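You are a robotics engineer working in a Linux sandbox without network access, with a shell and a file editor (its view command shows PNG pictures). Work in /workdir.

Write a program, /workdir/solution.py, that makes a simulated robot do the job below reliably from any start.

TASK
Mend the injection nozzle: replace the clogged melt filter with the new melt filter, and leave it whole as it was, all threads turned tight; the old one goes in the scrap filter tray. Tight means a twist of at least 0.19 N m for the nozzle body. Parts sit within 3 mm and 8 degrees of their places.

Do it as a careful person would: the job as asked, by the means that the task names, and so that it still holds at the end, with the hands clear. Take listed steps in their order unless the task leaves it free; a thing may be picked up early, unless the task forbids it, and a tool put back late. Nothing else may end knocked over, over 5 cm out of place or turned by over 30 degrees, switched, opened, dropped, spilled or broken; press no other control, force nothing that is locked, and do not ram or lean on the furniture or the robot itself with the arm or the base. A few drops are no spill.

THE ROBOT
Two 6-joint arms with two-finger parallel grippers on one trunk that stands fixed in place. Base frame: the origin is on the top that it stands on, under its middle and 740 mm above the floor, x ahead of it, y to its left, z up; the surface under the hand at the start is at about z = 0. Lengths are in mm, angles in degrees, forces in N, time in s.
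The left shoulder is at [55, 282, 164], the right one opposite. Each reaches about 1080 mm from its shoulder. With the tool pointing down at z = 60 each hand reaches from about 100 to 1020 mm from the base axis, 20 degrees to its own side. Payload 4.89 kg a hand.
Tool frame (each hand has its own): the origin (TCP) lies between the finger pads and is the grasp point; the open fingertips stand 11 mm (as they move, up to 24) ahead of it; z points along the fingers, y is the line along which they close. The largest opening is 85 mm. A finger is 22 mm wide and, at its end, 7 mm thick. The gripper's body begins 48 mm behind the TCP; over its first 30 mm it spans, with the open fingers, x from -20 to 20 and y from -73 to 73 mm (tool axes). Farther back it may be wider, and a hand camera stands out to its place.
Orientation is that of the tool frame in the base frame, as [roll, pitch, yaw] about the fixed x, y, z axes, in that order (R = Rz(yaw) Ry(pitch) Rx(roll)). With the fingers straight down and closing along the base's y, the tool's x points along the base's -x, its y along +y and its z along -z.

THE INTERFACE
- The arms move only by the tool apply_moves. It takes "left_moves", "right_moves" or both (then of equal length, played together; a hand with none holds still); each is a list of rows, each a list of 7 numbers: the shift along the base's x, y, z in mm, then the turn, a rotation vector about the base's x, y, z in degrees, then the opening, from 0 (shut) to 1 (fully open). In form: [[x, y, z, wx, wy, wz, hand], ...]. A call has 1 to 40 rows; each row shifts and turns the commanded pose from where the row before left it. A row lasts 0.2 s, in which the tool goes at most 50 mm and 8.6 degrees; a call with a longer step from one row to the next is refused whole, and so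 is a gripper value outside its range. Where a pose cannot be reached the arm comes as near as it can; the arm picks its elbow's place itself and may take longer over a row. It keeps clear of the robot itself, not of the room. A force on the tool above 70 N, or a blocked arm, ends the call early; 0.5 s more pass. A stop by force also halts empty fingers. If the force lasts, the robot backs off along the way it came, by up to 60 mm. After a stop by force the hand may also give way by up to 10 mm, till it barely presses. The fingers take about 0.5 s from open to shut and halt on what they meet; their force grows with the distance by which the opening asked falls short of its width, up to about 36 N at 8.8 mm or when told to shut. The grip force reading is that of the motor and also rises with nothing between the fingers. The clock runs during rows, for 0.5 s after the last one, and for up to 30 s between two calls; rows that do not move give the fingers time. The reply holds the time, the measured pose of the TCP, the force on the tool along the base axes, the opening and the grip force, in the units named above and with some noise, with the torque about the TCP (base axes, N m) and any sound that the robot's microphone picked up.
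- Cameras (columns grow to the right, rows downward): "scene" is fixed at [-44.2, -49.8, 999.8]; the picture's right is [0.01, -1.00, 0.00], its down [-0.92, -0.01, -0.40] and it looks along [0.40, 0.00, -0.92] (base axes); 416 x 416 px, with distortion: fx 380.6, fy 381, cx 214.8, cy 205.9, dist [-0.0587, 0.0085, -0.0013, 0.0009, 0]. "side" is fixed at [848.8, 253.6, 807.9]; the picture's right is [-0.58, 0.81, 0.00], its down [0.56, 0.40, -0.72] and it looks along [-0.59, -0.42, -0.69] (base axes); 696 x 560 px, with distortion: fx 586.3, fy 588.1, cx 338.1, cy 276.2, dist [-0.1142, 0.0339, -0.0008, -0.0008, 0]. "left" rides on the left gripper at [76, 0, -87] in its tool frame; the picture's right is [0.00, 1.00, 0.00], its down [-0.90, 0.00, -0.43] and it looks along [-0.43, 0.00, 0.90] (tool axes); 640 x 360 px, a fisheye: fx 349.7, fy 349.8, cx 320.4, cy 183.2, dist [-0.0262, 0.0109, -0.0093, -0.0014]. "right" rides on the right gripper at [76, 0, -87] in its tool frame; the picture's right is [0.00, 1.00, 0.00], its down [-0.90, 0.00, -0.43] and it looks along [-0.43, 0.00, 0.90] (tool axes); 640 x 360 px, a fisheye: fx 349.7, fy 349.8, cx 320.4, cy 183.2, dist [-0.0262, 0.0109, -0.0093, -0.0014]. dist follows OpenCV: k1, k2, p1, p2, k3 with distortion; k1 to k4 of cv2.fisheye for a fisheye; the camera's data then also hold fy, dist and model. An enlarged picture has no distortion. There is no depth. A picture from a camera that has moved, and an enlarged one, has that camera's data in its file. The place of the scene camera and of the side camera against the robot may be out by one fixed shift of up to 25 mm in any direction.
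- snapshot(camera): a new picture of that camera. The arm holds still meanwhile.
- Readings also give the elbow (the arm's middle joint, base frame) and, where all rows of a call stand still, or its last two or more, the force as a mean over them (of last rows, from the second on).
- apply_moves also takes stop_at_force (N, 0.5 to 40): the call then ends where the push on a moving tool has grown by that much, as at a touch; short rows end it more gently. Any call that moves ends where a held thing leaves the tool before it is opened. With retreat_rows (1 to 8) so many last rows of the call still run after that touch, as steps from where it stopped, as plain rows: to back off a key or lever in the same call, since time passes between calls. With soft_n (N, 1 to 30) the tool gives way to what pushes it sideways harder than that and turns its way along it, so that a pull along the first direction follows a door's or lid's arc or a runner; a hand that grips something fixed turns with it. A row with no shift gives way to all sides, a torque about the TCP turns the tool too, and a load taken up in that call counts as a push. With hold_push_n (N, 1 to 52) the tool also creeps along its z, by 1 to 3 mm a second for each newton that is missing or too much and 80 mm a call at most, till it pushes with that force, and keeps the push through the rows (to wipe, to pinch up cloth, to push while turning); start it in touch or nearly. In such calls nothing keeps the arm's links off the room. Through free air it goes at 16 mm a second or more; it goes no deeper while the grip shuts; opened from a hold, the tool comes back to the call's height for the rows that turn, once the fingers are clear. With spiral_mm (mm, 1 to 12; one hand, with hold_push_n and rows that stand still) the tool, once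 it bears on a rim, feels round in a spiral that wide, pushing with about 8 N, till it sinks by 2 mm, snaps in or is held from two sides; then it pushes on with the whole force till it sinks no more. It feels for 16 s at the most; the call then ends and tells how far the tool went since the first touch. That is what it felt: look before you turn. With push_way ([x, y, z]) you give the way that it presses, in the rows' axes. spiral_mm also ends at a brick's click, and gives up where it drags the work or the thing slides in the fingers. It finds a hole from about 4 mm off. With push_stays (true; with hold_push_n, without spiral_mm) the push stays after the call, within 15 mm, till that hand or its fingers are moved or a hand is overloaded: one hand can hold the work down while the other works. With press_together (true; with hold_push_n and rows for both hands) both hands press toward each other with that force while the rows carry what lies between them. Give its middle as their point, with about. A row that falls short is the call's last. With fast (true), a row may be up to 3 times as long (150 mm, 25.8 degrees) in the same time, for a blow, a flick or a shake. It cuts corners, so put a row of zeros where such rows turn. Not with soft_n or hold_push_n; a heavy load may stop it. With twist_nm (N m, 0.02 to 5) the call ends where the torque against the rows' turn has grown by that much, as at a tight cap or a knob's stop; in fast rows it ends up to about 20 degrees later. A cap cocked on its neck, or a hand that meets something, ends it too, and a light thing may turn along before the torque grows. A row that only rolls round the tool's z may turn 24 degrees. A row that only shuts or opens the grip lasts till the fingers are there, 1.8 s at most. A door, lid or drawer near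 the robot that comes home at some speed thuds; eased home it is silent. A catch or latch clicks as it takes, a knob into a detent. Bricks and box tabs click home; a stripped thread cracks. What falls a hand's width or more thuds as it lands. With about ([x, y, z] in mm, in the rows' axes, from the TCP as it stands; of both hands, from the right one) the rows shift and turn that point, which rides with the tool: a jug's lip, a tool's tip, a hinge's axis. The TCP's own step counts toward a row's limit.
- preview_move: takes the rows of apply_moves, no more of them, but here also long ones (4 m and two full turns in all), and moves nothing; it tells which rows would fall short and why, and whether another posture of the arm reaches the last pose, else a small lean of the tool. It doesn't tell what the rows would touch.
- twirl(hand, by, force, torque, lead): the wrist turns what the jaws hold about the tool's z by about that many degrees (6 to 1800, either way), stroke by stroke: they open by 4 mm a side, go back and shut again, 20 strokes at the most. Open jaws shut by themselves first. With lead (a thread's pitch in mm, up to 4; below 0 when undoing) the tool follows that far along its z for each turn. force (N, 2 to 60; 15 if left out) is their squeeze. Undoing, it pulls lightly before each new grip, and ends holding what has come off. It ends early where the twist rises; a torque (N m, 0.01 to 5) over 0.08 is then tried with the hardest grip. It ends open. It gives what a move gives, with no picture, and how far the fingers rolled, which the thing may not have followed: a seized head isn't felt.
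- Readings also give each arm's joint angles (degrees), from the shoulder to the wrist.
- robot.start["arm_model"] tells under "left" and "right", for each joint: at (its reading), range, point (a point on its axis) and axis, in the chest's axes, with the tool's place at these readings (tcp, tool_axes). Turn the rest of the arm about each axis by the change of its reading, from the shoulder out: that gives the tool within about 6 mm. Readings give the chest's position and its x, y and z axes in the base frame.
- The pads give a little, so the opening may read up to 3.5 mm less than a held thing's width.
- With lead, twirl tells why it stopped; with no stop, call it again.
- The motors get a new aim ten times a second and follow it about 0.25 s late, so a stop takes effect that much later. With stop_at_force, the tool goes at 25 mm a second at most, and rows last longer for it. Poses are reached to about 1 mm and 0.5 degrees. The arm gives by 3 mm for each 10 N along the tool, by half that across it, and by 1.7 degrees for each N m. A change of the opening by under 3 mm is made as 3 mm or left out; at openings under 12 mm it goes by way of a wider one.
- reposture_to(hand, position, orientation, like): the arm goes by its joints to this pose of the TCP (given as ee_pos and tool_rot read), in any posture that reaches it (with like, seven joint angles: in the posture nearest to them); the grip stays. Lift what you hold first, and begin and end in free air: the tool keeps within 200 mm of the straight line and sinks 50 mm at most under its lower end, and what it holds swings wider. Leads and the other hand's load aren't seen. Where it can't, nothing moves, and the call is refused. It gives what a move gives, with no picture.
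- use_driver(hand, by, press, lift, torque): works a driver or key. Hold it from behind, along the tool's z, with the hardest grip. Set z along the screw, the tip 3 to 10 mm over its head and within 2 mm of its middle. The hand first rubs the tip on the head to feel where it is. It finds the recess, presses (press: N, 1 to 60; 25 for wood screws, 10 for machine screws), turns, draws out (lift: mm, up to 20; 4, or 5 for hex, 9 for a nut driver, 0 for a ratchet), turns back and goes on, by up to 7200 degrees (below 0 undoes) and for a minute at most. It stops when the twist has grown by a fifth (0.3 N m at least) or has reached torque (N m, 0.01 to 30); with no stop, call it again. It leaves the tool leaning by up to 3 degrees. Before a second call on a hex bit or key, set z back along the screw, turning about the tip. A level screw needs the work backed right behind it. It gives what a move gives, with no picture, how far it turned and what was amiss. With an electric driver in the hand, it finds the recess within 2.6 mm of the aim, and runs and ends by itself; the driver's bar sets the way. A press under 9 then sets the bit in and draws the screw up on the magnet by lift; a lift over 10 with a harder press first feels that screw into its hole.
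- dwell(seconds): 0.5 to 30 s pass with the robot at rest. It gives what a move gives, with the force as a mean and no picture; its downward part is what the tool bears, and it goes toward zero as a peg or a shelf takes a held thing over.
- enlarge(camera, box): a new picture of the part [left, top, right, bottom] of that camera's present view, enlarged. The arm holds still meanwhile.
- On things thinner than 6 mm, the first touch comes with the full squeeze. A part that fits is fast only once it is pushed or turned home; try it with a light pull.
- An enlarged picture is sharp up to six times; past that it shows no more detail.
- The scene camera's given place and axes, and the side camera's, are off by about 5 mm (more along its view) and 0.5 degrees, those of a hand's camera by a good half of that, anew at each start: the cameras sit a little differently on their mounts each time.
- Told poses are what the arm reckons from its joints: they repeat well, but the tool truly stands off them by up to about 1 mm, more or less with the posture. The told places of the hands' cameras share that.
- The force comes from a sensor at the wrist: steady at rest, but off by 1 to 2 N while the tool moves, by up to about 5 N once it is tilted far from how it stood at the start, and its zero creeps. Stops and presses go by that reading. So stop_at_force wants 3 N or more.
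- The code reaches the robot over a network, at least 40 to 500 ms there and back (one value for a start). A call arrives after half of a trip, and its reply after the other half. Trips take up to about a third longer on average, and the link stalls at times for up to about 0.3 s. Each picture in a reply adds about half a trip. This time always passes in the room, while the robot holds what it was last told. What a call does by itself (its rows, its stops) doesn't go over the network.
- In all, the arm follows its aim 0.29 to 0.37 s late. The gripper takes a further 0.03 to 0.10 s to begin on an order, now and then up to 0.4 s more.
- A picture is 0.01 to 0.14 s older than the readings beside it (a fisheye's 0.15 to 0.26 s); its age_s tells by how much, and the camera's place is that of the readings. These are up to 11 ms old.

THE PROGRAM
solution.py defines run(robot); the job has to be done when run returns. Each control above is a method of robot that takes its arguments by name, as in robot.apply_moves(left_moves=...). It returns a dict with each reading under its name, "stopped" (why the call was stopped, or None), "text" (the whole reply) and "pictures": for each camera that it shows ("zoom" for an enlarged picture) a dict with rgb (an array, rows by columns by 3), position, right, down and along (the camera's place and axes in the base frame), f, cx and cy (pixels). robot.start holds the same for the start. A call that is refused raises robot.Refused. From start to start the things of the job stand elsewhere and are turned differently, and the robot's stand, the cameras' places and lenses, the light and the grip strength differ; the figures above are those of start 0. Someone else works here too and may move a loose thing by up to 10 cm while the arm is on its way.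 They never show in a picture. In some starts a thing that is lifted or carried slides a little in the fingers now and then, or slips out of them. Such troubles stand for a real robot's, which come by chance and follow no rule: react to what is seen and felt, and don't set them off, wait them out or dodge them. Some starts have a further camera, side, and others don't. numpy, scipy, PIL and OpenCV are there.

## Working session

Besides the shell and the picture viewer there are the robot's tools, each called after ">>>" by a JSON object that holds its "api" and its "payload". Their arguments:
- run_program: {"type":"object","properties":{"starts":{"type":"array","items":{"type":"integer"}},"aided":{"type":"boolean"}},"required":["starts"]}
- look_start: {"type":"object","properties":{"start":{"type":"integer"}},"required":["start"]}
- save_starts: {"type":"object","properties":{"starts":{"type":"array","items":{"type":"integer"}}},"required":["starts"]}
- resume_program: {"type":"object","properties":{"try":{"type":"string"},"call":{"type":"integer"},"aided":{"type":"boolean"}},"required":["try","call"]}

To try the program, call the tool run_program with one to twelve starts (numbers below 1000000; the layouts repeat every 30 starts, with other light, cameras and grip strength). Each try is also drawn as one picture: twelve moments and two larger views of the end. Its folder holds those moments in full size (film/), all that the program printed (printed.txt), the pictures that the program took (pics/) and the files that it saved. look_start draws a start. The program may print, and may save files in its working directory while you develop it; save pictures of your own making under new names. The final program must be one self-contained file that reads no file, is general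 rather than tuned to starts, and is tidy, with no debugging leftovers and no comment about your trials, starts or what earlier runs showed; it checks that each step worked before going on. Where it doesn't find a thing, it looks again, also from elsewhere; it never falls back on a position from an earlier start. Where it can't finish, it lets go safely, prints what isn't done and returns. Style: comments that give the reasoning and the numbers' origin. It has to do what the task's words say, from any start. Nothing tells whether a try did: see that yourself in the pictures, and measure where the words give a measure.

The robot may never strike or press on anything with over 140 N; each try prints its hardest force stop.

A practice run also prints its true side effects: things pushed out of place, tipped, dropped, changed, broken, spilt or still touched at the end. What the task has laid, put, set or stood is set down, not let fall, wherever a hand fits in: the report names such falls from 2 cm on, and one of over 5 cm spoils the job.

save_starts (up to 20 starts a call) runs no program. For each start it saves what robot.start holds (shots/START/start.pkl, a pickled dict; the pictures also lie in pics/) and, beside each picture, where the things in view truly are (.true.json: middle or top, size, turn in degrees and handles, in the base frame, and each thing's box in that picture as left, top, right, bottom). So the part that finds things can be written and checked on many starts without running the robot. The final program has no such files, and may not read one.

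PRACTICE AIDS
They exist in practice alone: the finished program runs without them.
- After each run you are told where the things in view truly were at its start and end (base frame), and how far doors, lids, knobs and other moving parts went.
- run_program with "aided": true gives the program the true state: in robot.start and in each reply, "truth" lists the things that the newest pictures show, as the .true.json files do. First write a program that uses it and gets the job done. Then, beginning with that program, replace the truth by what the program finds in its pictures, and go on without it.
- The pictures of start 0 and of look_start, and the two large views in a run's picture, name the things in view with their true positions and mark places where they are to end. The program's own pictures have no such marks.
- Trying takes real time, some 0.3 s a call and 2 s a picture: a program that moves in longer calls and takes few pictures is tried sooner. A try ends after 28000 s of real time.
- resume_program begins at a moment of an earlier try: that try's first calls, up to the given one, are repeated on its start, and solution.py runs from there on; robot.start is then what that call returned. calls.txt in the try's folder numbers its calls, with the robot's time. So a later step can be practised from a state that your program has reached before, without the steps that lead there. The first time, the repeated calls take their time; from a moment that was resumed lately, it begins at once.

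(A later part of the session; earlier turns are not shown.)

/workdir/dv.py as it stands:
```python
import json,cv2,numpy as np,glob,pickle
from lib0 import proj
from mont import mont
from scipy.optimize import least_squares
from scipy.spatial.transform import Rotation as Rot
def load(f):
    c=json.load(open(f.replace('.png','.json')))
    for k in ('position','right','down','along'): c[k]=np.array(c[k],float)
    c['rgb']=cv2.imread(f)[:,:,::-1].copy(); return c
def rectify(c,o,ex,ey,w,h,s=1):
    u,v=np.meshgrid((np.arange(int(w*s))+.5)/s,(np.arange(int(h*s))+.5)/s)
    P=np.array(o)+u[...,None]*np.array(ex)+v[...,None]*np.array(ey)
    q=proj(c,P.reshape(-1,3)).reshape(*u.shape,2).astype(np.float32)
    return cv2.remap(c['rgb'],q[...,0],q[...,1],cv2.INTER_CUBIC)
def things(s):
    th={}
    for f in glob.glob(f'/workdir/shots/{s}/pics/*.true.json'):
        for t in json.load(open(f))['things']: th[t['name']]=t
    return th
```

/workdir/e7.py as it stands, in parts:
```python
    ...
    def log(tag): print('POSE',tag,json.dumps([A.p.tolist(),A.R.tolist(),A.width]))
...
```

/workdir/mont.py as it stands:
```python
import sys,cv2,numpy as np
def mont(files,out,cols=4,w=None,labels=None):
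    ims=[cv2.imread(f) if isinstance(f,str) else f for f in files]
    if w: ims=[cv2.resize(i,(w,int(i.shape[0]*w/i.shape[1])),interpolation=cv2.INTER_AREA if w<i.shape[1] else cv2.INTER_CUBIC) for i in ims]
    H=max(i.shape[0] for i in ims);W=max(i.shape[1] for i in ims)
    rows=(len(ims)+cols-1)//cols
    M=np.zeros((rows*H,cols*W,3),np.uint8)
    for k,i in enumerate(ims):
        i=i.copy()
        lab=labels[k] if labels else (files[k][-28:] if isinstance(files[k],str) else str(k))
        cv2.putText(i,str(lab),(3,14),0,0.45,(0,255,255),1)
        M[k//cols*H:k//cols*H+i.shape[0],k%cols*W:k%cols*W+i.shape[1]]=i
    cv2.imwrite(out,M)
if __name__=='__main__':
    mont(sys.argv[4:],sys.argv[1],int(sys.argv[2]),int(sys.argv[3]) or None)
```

View /workdir/v/m.png

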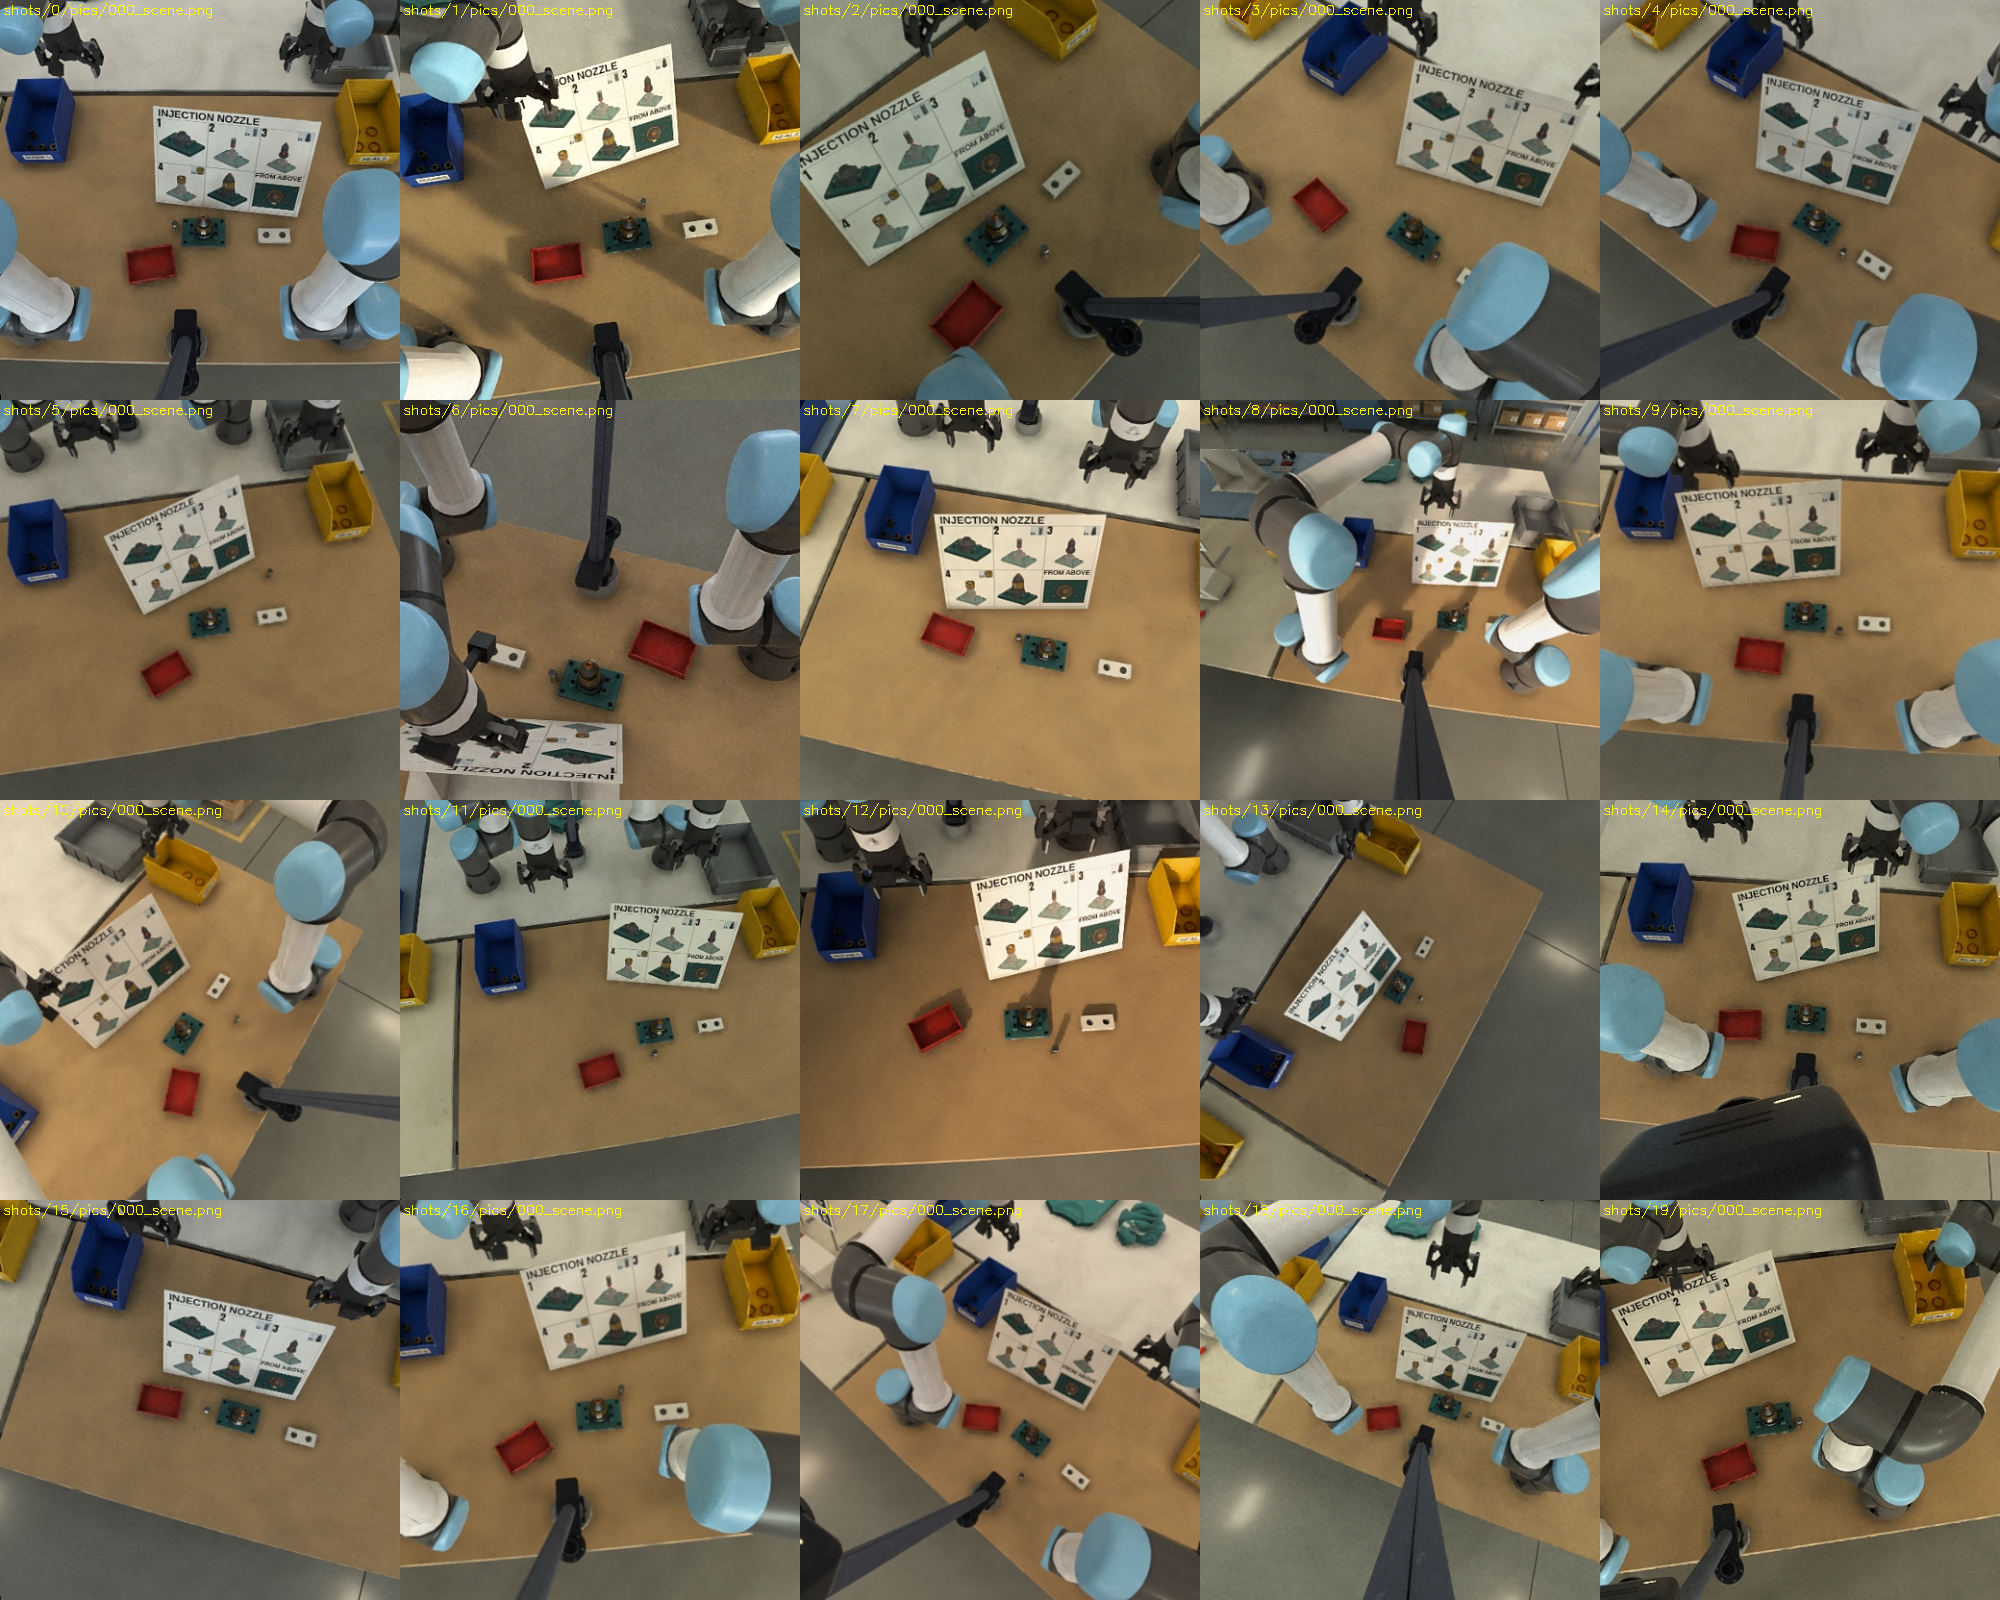

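```bash
cd /workdir && ls runs; for r in runs/*; do echo $r $(ls $r/pics | grep -c png); done; ls runs/010_start0/pics | grep png | tr '\n' ' '; cat e7.py; cat e6.py
```

```text
003_start0
004_start0
005_start0
006_start0
007_start0
008_start0
009_start0
010_start0
runs/003_start0 11
runs/004_start0 16
runs/005_start0 7
runs/006_start0 15
runs/007_start0 10
runs/008_start0 16
runs/009_start0 23
runs/010_start0 22
000_left.png 000_right.png 000_scene.png 000_side.png 006_zoom.png 008_zoom.png 012_zoom.png 014_zoom.png 019_right.png 020_zoom.png 025_right.png 026_zoom.png 030_right.png 031_zoom.png 035_right.png 036_zoom.png 040_right.png 041_zoom.png 045_right.png 046_zoom.png 049_right.png 050_zoom.png import pickle
def run(robot):
    A=Arm(robot,'right'); B=Arm(robot,'left'); side=robot.start['pictures']['side']
    def log(tag): print('POSE',tag,json.dumps([A.p.tolist(),A.R.tolist(),A.width]))
    B.go([450,480,420])
    p=np.array([520,-60,400.]); A.go(p+[0,0,-0])
    v=p+[0,0,60]-side['position']; v/=np.linalg.norm(v)
    z=np.array([0,0,-1.]); z=z-v*(v@z); z/=np.linalg.norm(z)
    for y in (v,np.cross(z,v)):
        for sg in (1,-1):
            yy=y*sg; R=np.stack([np.cross(yy,z),yy,z],1)
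            if R[0,0]<0: break
        A.go(R=R,hold=2); print(R)
        for op in (1,0.3):
            A.grip(op); log('g'); zoom(robot,'side',side,A.p-70*z,110)
    A.go(R=down(0),op=1)
    for yaw,zz in ((0,330),(90,330),(180,330),(90,200),(0,200),(-90,200),(-120,170)):
        A.go(R=down((yaw+np.degrees(np.arctan2(-A.cR[1,0],-A.cR[0,0]))%360)/2) if 0 else None,p=[300,-40,max(zz,A.cp[2])])
        A.go([300,-40,zz],down(yaw),hold=3); log('v')
        r=robot.snapshot(camera='right')
        c=zoom(robot,'right',r['pictures']['right'],[300,-40,20],75); print({k:v for k,v in c.items() if k!='rgb'},c['rgb'].shape)
import pickle
def settle(A,p,R,tol=0.3,n=4):
    for i in range(n):
        e=np.array(p)-A.p; w=Rot.from_matrix(R@A.R.T).as_rotvec(degrees=True)
        if np.linalg.norm(e)<tol and np.linalg.norm(w)<0.2: break
        A.rows([[*e,*w,A.open]]+[[0,0,0,0,0,0,A.open]]*2,'settle')
    A.cp=np.array(p,float); A.cR=R
def run(robot):
    A=Arm(robot,'right'); A.open=0
    T=lambda: truth(robot.snapshot(camera='right'),('nozzle b',))
    # body yaw 95 at tool yaw(down) 160 ; want body -90 => down(-25)
    A.go(R=down(70));A.go([300.2,-40.3,150],down(-25),hold=3)
    settle(A,[300.2,-40.3,150],down(-25)); T()
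    A.by([0,0,-30],step=10,hold=2)
    settle(A,[300.2,-40.3,120],down(-25)); T()
    A.by([0,0,-30],step=2,stop_at_force=4); T()
    A.by([0,0,-3],step=1,stop_at_force=5); T()
    roll(A,-60,lead=2,hold=2); T()
    for k in range(6):
        A.grip(0.5); T()
        roll(A,A.q[6]+160,step=24,hold=2)
        A.grip(0); T()
        r=roll(A,-312,lead=2,step=12,twist_nm=0.25,soft_n=3,hold=2); T()
        if r['stopped']: break
    for k in range(6):
        roll(A,-3,step=1,hold=3); T()
```

```bash
cd /workdir && python3 mont.py v/m.png 4 480 runs/010_start0/pics/0{19,30,35,49}_right.png runs/010_start0/pics/0{20,31,36,50}_zoom.png runs/010_start0/pics/0{06,08,12,14}_zoom.png
```

```text
(no output)
```

View /workdir/v/m.png

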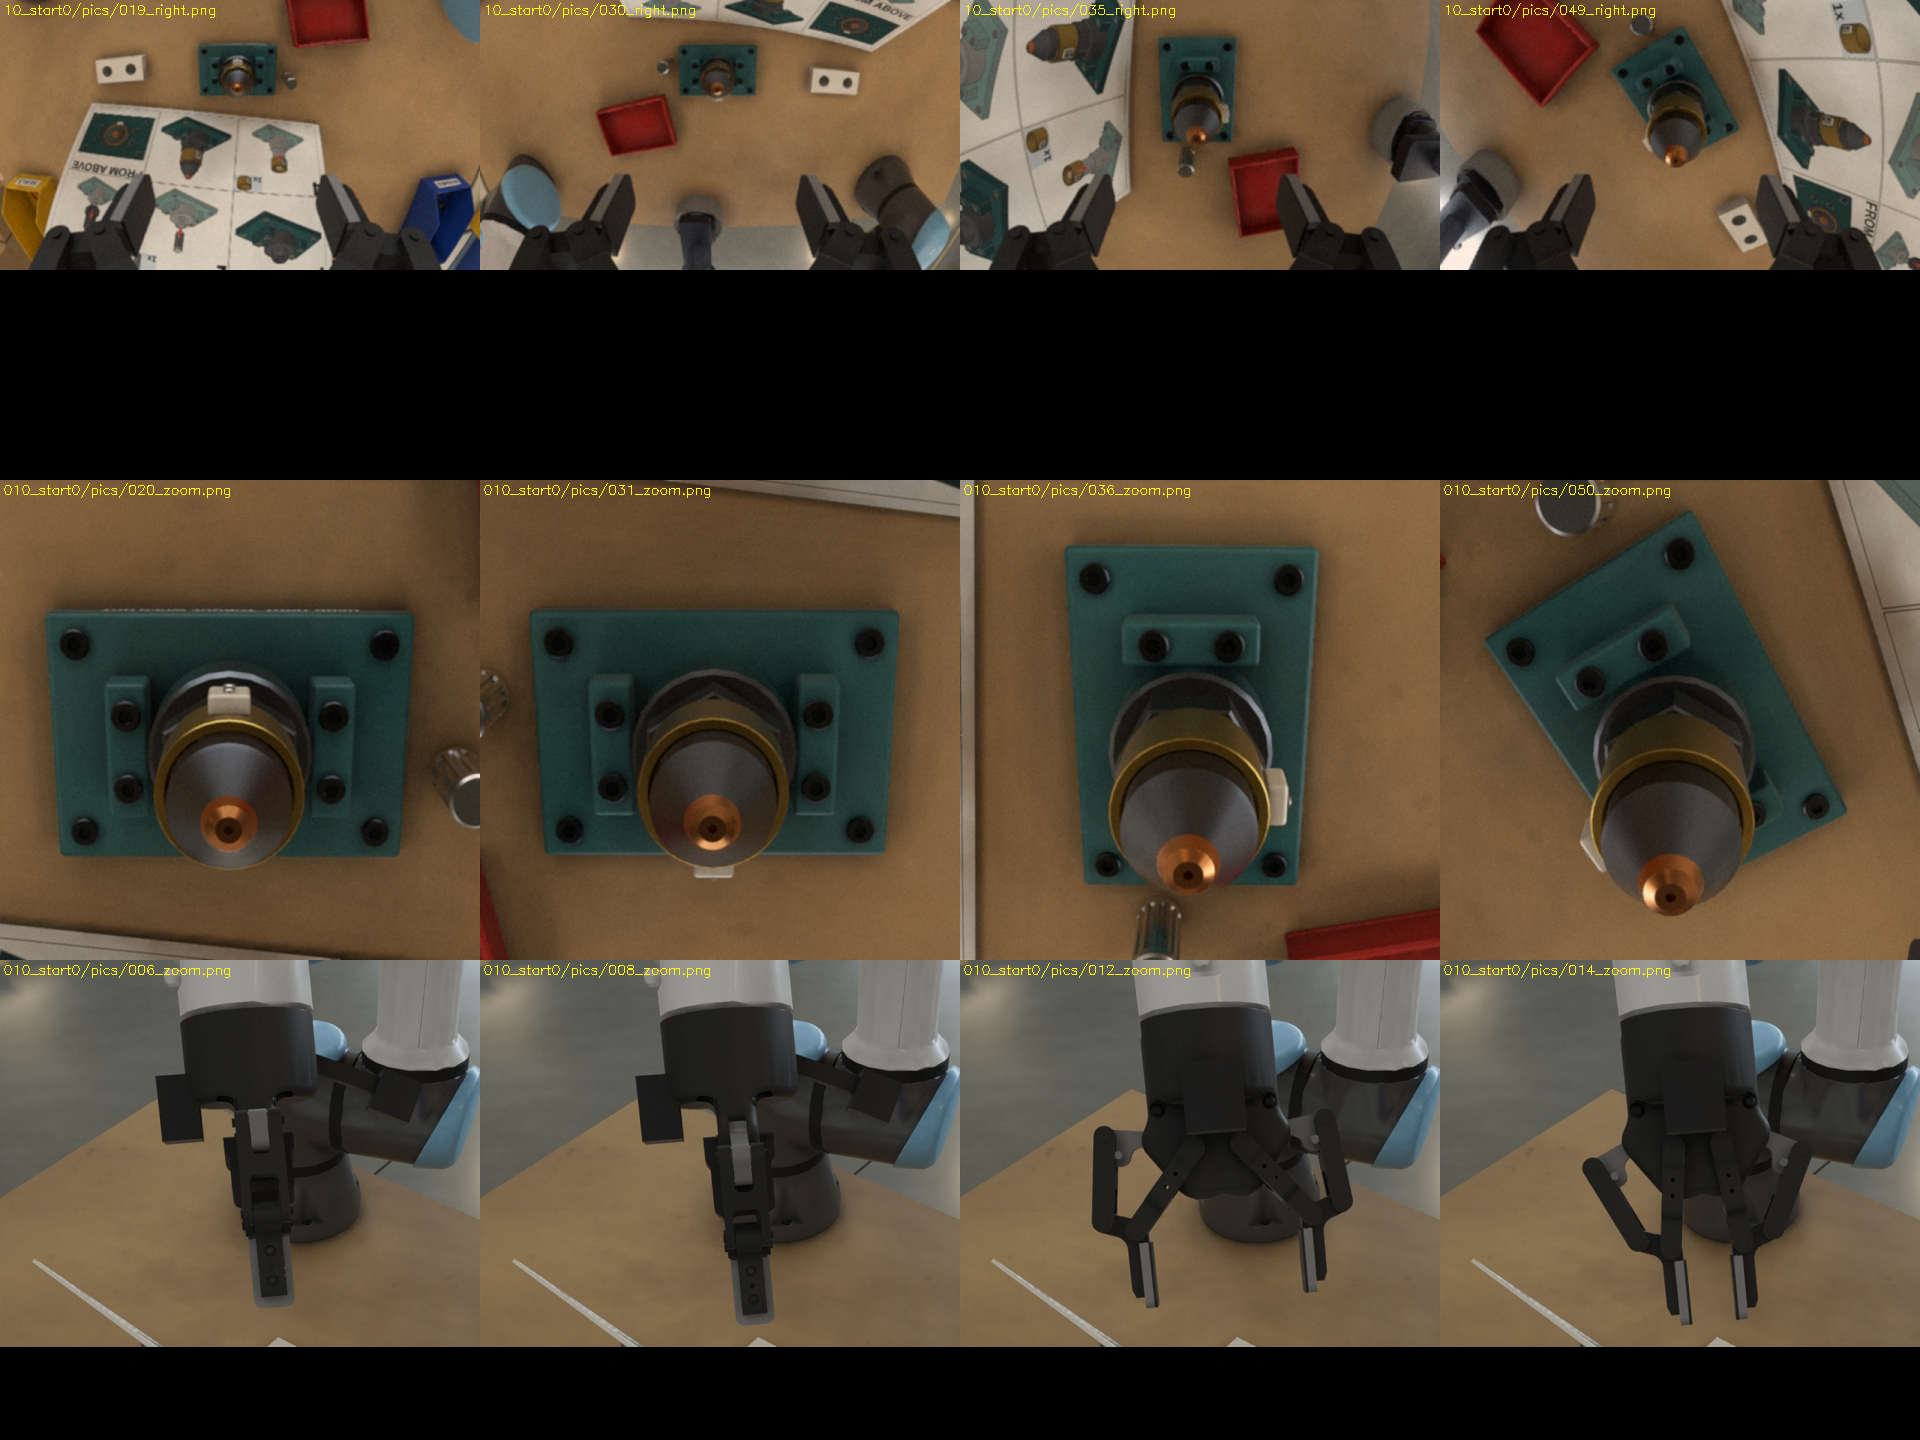

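```bash
cd /workdir && python3 mont.py v/m.png 6 330 $(ls runs/00[4689]_start0/pics/*.png | grep -v 000_ | grep -E 'right|zoom' | head -48)
```

```text
(no output)
```

View /workdir/v/m.png

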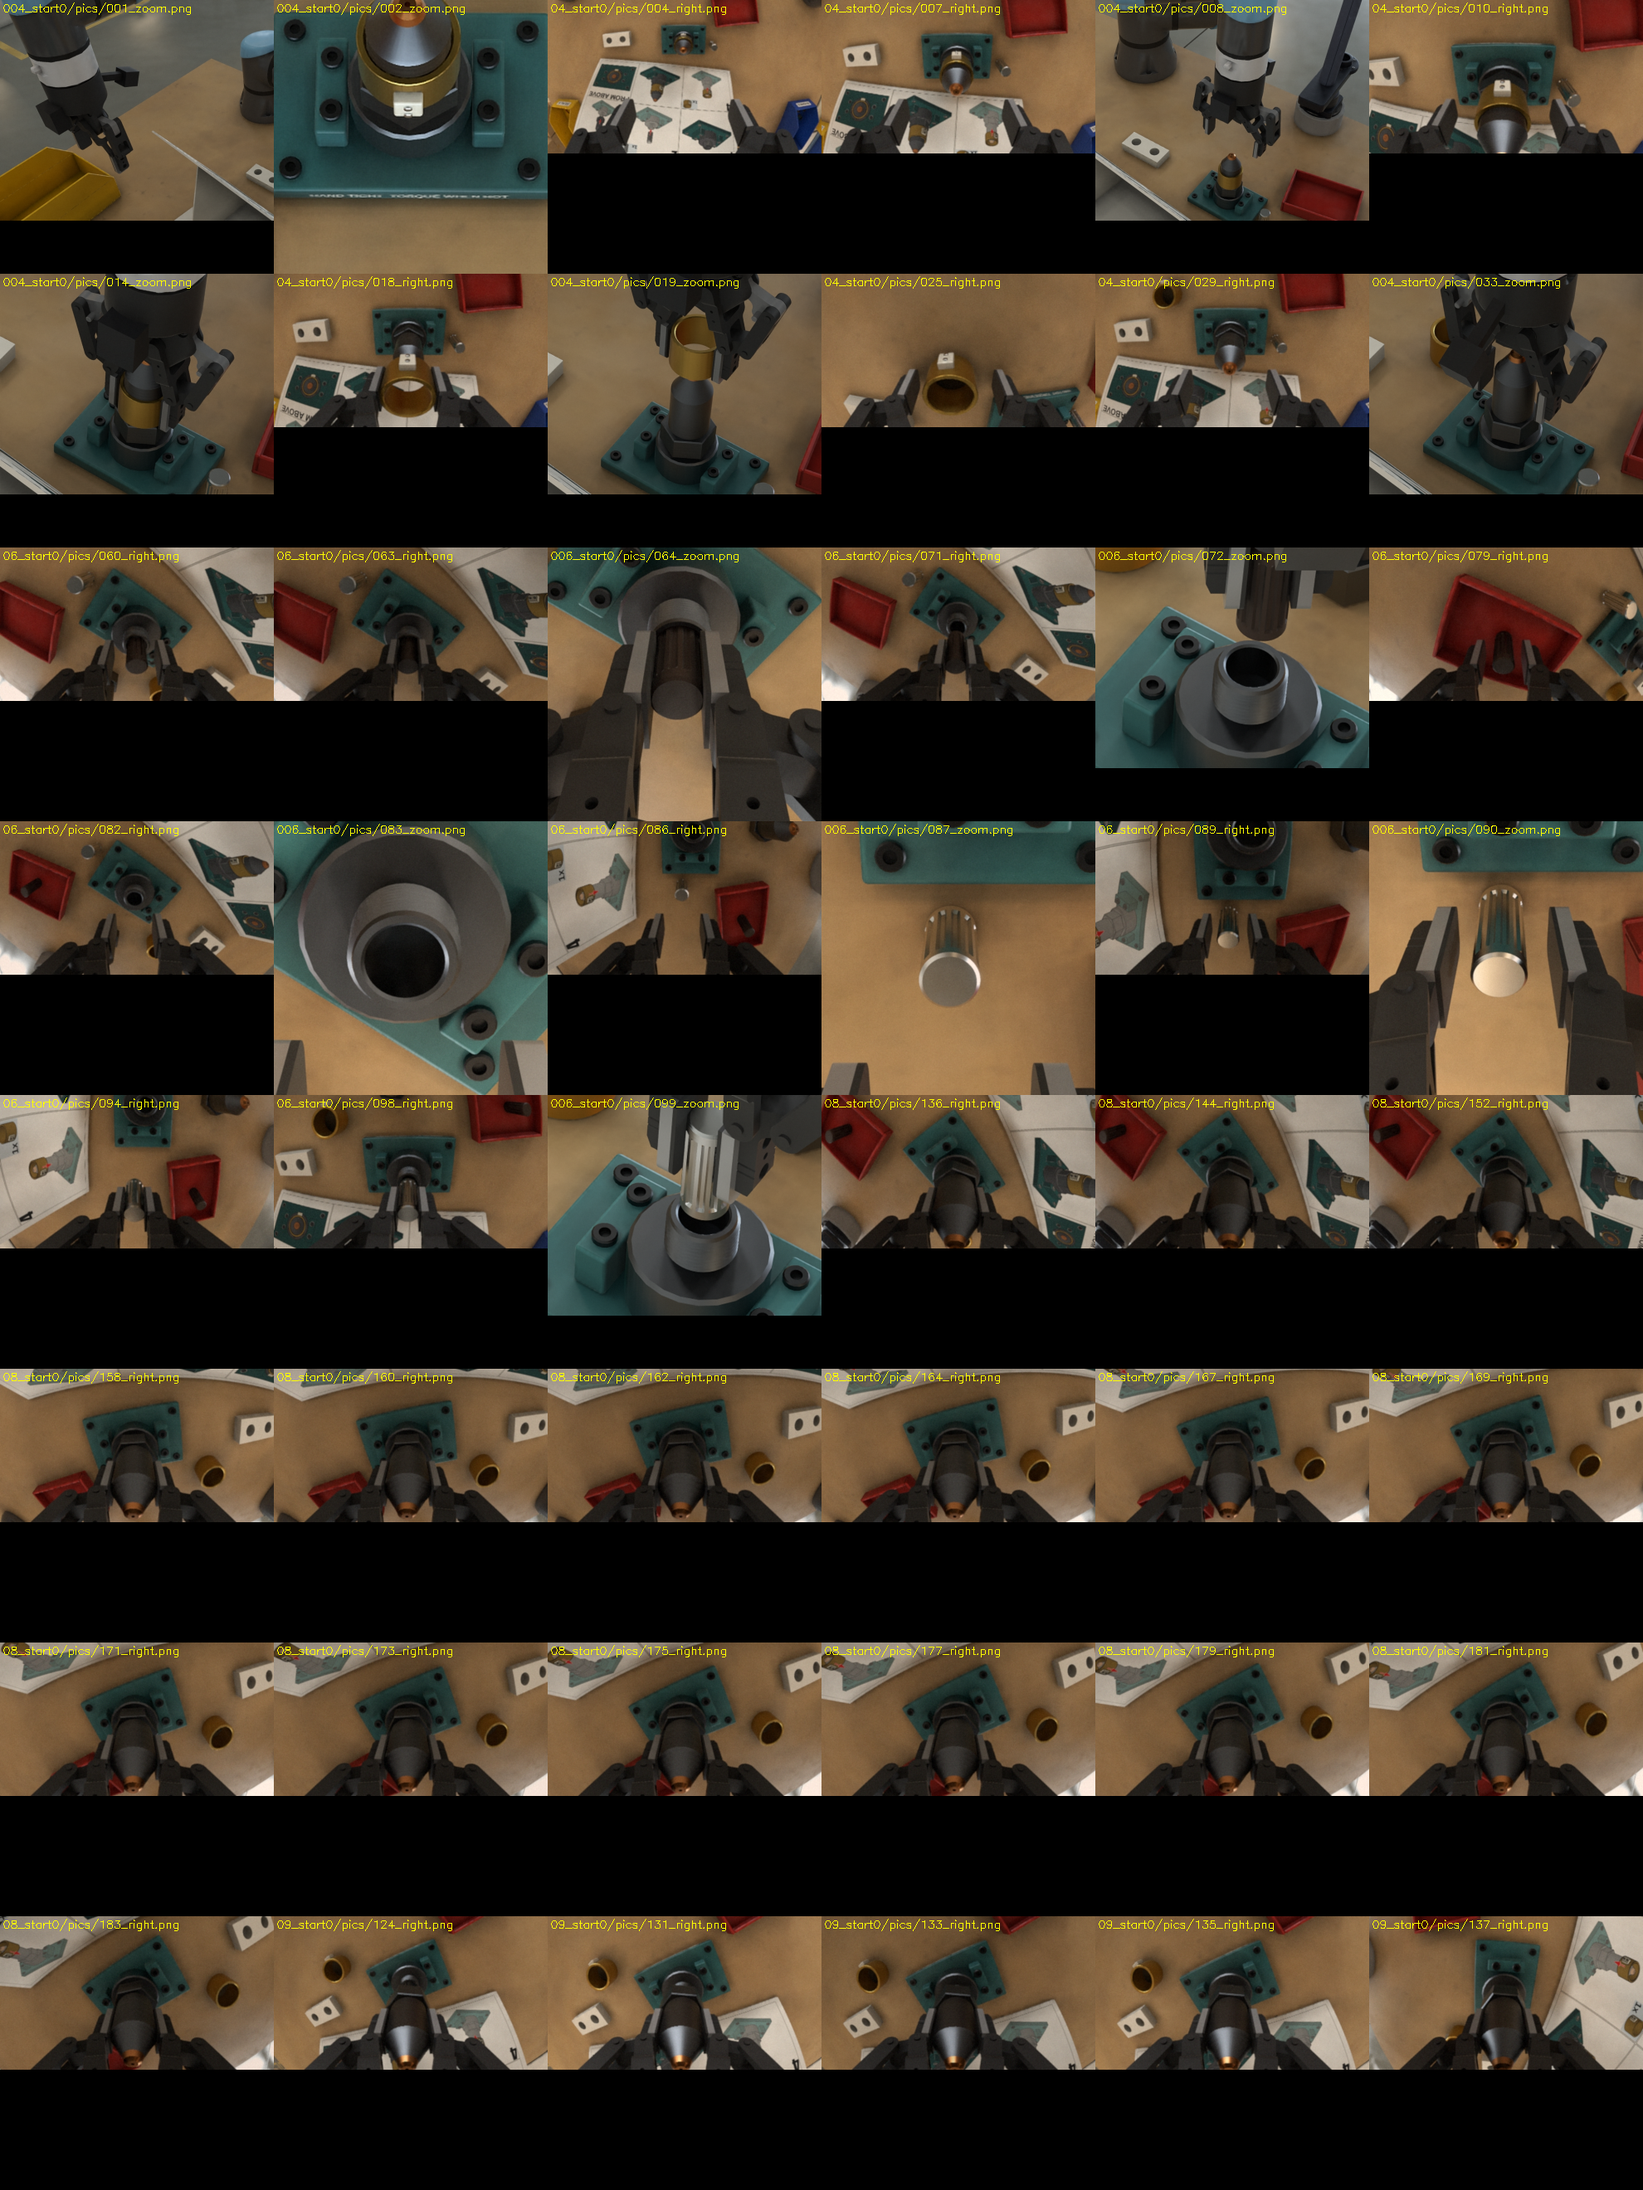

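```bash
mkdir -p /workdir/src && cd /workdir && cat > src/a_base.py <<'E'
import itertools
import math

import cv2
import numpy as np
from scipy.optimize import least_squares
from scipy.spatial.transform import Rotation

UP = np.array([0.0, 0.0, 1.0])


class Failed(Exception):
    """A step that could not be done; the text says which."""


def turn(axis, degrees):
    """Rotation matrices about one base axis, for one angle or an array of them."""
    a = np.radians(np.asarray(degrees, float))
    i, j = {"x": (1, 2), "y": (2, 0), "z": (0, 1)}[axis]
    m = np.zeros(a.shape + (3, 3)) + np.eye(3)
    m[..., i, i] = m[..., j, j] = np.cos(a)
    m[..., j, i] = np.sin(a)
    m[..., i, j] = -np.sin(a)
    return m


def wrap(degrees, period=360.0):
    return (degrees + period / 2) % period - period / 2


def ramp(x, low, high):
    return np.clip((x - low) / (high - low), 0.0, 1.0)


def grid(*axes):
    """Every combination of the given values, one per row."""
    return np.stack(np.meshgrid(*axes, indexing="ij"), -1).reshape(-1, len(axes)).astype(float)


def span(reach, step):
    n = int(round(reach / step))
    return np.arange(-n, n + 1) * float(step)


class View:
    """A picture and the camera that took it."""

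    def __init__(self, data, trim=np.zeros(6)):
        self.data = data
        self.rgb = np.asarray(data["rgb"])
        self.maps = {}
        self.retrim(trim)

    def retrim(self, trim):
        """Correct the told place of the camera: a shift (mm) and a turn (degrees) in its own axes."""
        axes = np.column_stack([self.data[k] for k in ("right", "down", "along")]).astype(float)
        self.origin = np.asarray(self.data["position"], float) + axes @ trim[:3]
        self.axes = axes @ Rotation.from_rotvec(trim[3:], degrees=True).as_matrix()

    def pixels(self, points):
        d = self.data
        p = (np.asarray(points, np.float32) - self.origin.astype(np.float32)) @ self.axes.astype(np.float32)
        x, y, z = p[..., 0], p[..., 1], np.maximum(p[..., 2], 1.0)
        k = [float(c) for c in d.get("dist", ())]
        if d.get("model") == "fisheye":
            r = np.maximum(np.hypot(x, y), 1e-6)
            t = np.arctan2(r, z)
            s = np.minimum(t * t, 1.5)
            gain = t * (1 + s * (k[0] + s * (k[1] + s * (k[2] + s * k[3])))) / r
            a, b = x * gain, y * gain
        else:
            a, b = x / z, y / z
            if k:
                s = np.minimum(a * a + b * b, 1.5)  # the polynomial folds back far outside the picture
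                gain = 1 + s * (k[0] + s * (k[1] + s * k[4]))
                a, b = (a * gain + 2 * k[2] * a * b + k[3] * (s + 2 * a * a),
                        b * gain + 2 * k[3] * a * b + k[2] * (s + 2 * b * b))
        return np.stack([d["f"] * a + d["cx"], d.get("fy", d["f"]) * b + d["cy"]], -1).astype(np.float32)

    def scale(self, point):
        """Pixels per mm at a point."""
        offset = np.asarray(point, float) - self.origin
        return self.data["f"] / (np.linalg.norm(offset) if self.data.get("model") else offset @ self.axes[:, 2])

    def inside(self, uv, margin=0):
        h, w = self.rgb.shape[:2]
        return (uv >= margin).all(-1) & (uv[..., 0] < w - margin) & (uv[..., 1] < h - margin)

    @staticmethod
    def read(image, uv, outside=0.0):
        """Values of an image at pixel positions of shape (rows, columns, 2)."""
        return np.concatenate([cv2.remap(image, np.ascontiguousarray(uv[i:i + 30000]), None, cv2.INTER_LINEAR,
                                         borderValue=(outside,) * 4) for i in range(0, len(uv), 30000)])

    def colour(self, name):
        """How well each pixel fits a material, 0 to 1.

        Log ratios of the channels do not change with exposure or shadow. In (red/green, green/blue)
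        the teal paint lies near (-0.7, 0.05), the red tray near (1.5, 0.2), paper near (0.03, 0.05)
        and the brown table near (0.28, 0.45); the ramps lie about halfway between these.
        """
        if "teal" not in self.maps:
            r, g, b = np.log(cv2.GaussianBlur(self.rgb.astype(np.float32), (0, 0), 0.8) + 6).transpose(2, 0, 1)
            rg, gb = r - g, g - b
            brown = (rg > 0.12) & (rg < 0.55) & (gb > 0.22) & (gb < 0.8)
            rg0, gb0, g0 = (np.median(c[brown]) if brown.mean() > 0.02 else c0
                            for c, c0 in ((rg, 0.28), (gb, 0.45), (g, 4.6)))
            # The table is the widest brown thing in view, so it also tells the colour cast.
            rg, gb = rg - rg0 + 0.28, gb - gb0 + 0.45
            lit = ramp(g - g0, -1.5, -1.0)
            self.maps.update(
                teal=ramp(-rg, 0.08, 0.3) * ramp(gb, -0.35, -0.15) * ramp(g0 - g, -0.3, 0.0),
                red=ramp(rg, 0.65, 0.95) * ramp(-gb, -0.9, -0.6),
                paper=ramp(-np.abs(rg + gb - 0.1), -0.4, -0.25) * ramp(g - g0, -0.4, 0.0),
                table=ramp(-np.hypot(rg - 0.28, 0.7 * (gb - 0.45)), -0.26, -0.14) * lit)
        return self.maps[name].astype(np.float32)
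E
cat > src/b_flat.py <<'E'


# Things known by their colours. A pattern is a list of (material, weight, points in the thing's axes).

def rectangle(half_u, half_v, z, step):
    """Points along the edge of a level rectangle."""
    u = np.linspace(-half_u, half_u, int(2 * half_u / step) + 2)
    v = np.linspace(-half_v, half_v, int(2 * half_v / step) + 2)[1:-1]
    return np.vstack([grid(u, [-half_v, half_v], [z]), grid([-half_u, half_u], v, [z])])


def on_board(points):
    """From (across, down) on the leaflet's sheet to its own axes: 420 x 303 mm, leaning back 30 degrees."""
    across, down = np.asarray(points, float).T
    return np.column_stack([across - 210, 55 - 0.5 * down, 263 - 0.866 * down])


def diamond(u, v, half_u, half_v):
    return [(u, v), (u - half_u, v), (u + half_u, v), (u, v - half_v), (u, v + half_v)]


PLATE = [("teal", 1.0, rectangle(56, 36, 11, 18)),  # 124 x 84 mm, 11 mm thick
         ("table", 0.6, rectangle(74, 54, 0, 30)),
         ("teal", -0.6, rectangle(70, 50, 8, 24)),
         ("teal", -0.2, grid([-10, 10], [-10, 10], [50]))]
TRAY = [("red", 1.0, np.vstack([rectangle(58, 38, 22, 20), rectangle(30, 15, 4, 30)])),  # 130 x 90 x 25 mm
        ("red", -0.8, rectangle(73, 53, 22, 20))]
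LEAFLET = [("teal", 0.5, on_board(diamond(77, 108, 42, 20)[1:3] + [(77, 125), (176, 261), (248, 261), (212, 279)])),
           ("teal", 0.5, on_board(grid([297, 320, 376, 400], [204, 236, 268]))),
           ("paper", 0.7, on_board(np.vstack([grid([12, 142, 275], [55, 110, 160, 215, 285]),
                                              grid([408], [75, 115, 155]), grid([60, 170, 250], [190]),
                                              grid([310, 370], [15, 294]), grid([100, 180], [65])]))),
           ("paper", -0.5, on_board(np.vstack([grid([-12, 432], np.linspace(20, 290, 6)),
                                               grid(np.linspace(10, 410, 8), [-14, 320])])))]


def pattern_score(views, pattern, poses):
    """Fit of a pattern at poses (x, y, yaw), about 1 where it is seen whole."""
    total = np.zeros(len(poses))
    for start in range(0, len(poses), 20000):
        part = poses[start:start + 20000]
        axes = turn("z", part[:, 2]).transpose(0, 2, 1).astype(np.float32)
        origin = np.column_stack([part[:, :2], np.zeros(len(part))])[:, None].astype(np.float32)
        for material, weight, points in pattern:
            world = points.astype(np.float32) @ axes + origin
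            for view in views:
                total[start:start + 20000] += weight * view.read(view.colour(material), view.pixels(world)).mean(1)
    return total / len(views) / sum(max(w, 0) for _, w, _ in pattern)


def peaks(poses, scores, count, apart):
    """The best poses that lie well apart from each other."""
    found, scores = [], scores.copy()
    while len(found) < count and np.isfinite(scores.max()):
        found.append(poses[np.argmax(scores)])
        scores[np.linalg.norm(poses[:, :2] - found[-1][:2], axis=1) < apart] = -np.inf
    return found


def climb(score, pose, steps, rounds):
    """Search round a pose on ever finer grids; returns the best pose and its score."""
    steps = np.array(steps, float)
    for _ in range(rounds):
        poses = pose + grid(*[span(2 * s, s) if s else [0] for s in steps])
        scores = score(poses)
        pose = poses[np.argmax(scores)]
        steps /= 2
    return pose, float(scores.max())


def find_pattern(views, pattern, centre, reach, yaws, step=12):
    """Best (x, y, yaw) of a pattern within reach of a centre, and its score."""
    def score(poses):
        return pattern_score(views, pattern, poses)

    poses = grid(centre[0] + span(reach, step), centre[1] + span(reach, step), yaws)
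    turn_step = (yaws[1] - yaws[0]) / 2
    return max((climb(score, pose, (step / 2, step / 2, turn_step), 3)
                for pose in peaks(poses, score(poses), 5, 3 * step)), key=lambda found: found[1])
E
cat > t1.py <<'E'
import sys,time
exec(open('src/a_base.py').read()+open('src/b_flat.py').read())
from dv import things,pickle,mont
ims=[]
for s in range(40):
    d=pickle.load(open(f'shots/{s}/start.pkl','rb')); th=things(s); v=View(d['pictures']['scene']); t=time.time()
    out=[]
    for pat,n,per,st,yy in ((PLATE,'nozzle body',180,12,np.arange(0,180,20)),(TRAY,'scrap',180,20,np.arange(0,180,30)),(LEAFLET,'nozzle leaflet',360,20,np.arange(0,360,10))):
        p,sc=find_pattern([v],pat,(550,0),540,yy,st)
        c=th[n].get('centre',th[n].get('top'))
        out.append('%4.0f %4.0f %4.0f  %.2f'%(p[0]-c[0],p[1]-c[1],wrap(p[2]-th[n]['yaw'],per),sc))
    print('%2d'%s,' | '.join(out),'%.1fs'%(time.time()-t))
    if s<20: ims.append((np.dstack([v.colour('paper'),v.colour('teal')+.4*v.colour('table'),v.colour('red')+.4*v.colour('table')]).clip(0,1)*255).astype(np.uint8))
mont(ims,'v/m.png',5,360)
E
python3 t1.py
```

```text
 0  -17    2    0  0.85 |  -18    1    0  1.00 |  -10    5   -2  0.93 1.0s
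 1   -8  -14    0  0.88 |  -10  -14   -1  1.00 |   -3  -16   -2  0.71 0.8s
 2    9  -13    0  0.91 |   12  -14   -0  0.97 |   16  -14    0  0.94 0.9s
 3  -15   22    0  0.87 |  -14   22   -1  1.00 |   -8   24   -3  0.80 0.8s
 4   15    5    0  0.85 |   15    6   -0  1.00 |   22    8   -2  0.89 0.8s
 5   10   14    0  0.77 |   10   17    0  1.00 |    9   19    0  0.80 0.8s
 6    4  -15    0  0.91 |   10  -18   -3  1.00 | -114  231   -8  0.32 0.9s
 7    4   12    0  0.85 |    3   15    2  1.00 |   -2   10   -2  0.88 0.8s
 8   22    8    0  0.66 |   14    2    2  0.99 |   69  658  144  0.56 0.9s
 9  -12  -19    0  0.80 |  -13  -20    0  1.00 |   -8  -18   -2  0.84 0.9s
10   -5   22    0  0.83 |   -5   22    0  1.00 |    2   18   -1  0.79 0.9s
11   27   -1    0  0.78 |   24    0   -2  0.99 |   23    1   -2  0.84 0.8s
12  -16    0    0  0.88 |  -16   -1    0  1.00 |  -24    4   -2  0.76 0.8s
13  -21   -2   -5  0.66 |  -18   -3   -1  0.94 |  -21   -2   -0  0.81 0.8s
14   12  -12    0  0.84 |   13  -14   -1  0.97 |   18  -10   -2  0.87 0.8s
15  -12  -37    0  0.85 |   -9  -32   -0  1.00 |  -12  -40   -0  0.89 0.8s
16    6  -20    0  0.82 |    6  -23    1  1.00 |   11  -16   -1  0.77 0.8s
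17   -3   11   -2  0.74 |   -8   11    1  1.00 |   -2   19    0  0.75 0.7s
18   17   20    5  0.74 |    9   16    2  1.00 |   22   24   -1  0.85 0.8s
19  -12   18    0  0.85 |  -12   18    1  1.00 |   -8   18   -2  0.87 1.0s
20   18    6    0  0.86 |   16    6    0  1.00 |   23   12    0  0.71 1.0s
21  -20   -2    0  0.83 |  -18   -4   -2  1.00 |  -23  -10   -0  0.78 1.3s
22  -14   -4    0  0.83 |  -17  -10    0  1.00 |   -8   -4   -1  0.82 1.0s
23   12  -14    0  0.96 |   14  -16    0  1.00 |   14  -14   -0  0.90 1.0s
24   20   10    0  0.95 |   18   12    0  1.00 |   24    8   -2  0.89 1.0s
25   -4   23    0  0.90 |   -3   23    1  1.00 |    1   22    0  0.86 0.9s
26   26   14    0  0.87 |   25   13    1  1.00 |   32   16   -1  0.93 1.0s
27   12   12    2  0.76 |    8   12    0  1.00 |   17   11   -2  0.83 0.8s
28   -8    3    0  0.76 |  -12    3   -1  1.00 |   -1    4   -2  0.82 0.9s
29   18    4    5  0.72 |   14   -2   -2  1.00 |   20    2   -3  0.85 0.7s
30   -6  -12    5  0.68 |  -12  -16    0  1.00 |   -0  -15   -0  0.59 0.9s
31   16  -10    0  0.83 |   17  -14   -1  1.00 |   20   -8   -2  0.79 0.9s
32  -12    8    0  0.96 |  -13    6   -0  1.00 |   -7   14   -1  0.92 0.7s
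33    2   -2    0  0.88 |   -4   -3    2  1.00 |   12    4   -2  0.79 0.8s
34   -6    8    0  0.89 |   -8    8    3  1.00 |   -1   14   -1  0.90 0.9s
35   22    4    0  0.80 |   24    4    0  1.00 |   22   -1   -1  0.87 0.8s
36   21   21    0  0.73 |   20   20    0  0.90 |   26   24   -0  0.81 0.8s
37   -3  -31    0  0.83 |    0  -30    2  1.00 |   -6  -33   -1  0.88 0.8s
38  -10  -12    0  0.83 |  -11   -8    2  0.99 |   -1  -10   -2  0.78 0.8s
39   10  -14    0  0.86 |   10  -15    0  1.00 |   17   -8   -2  0.87 0.8s
```

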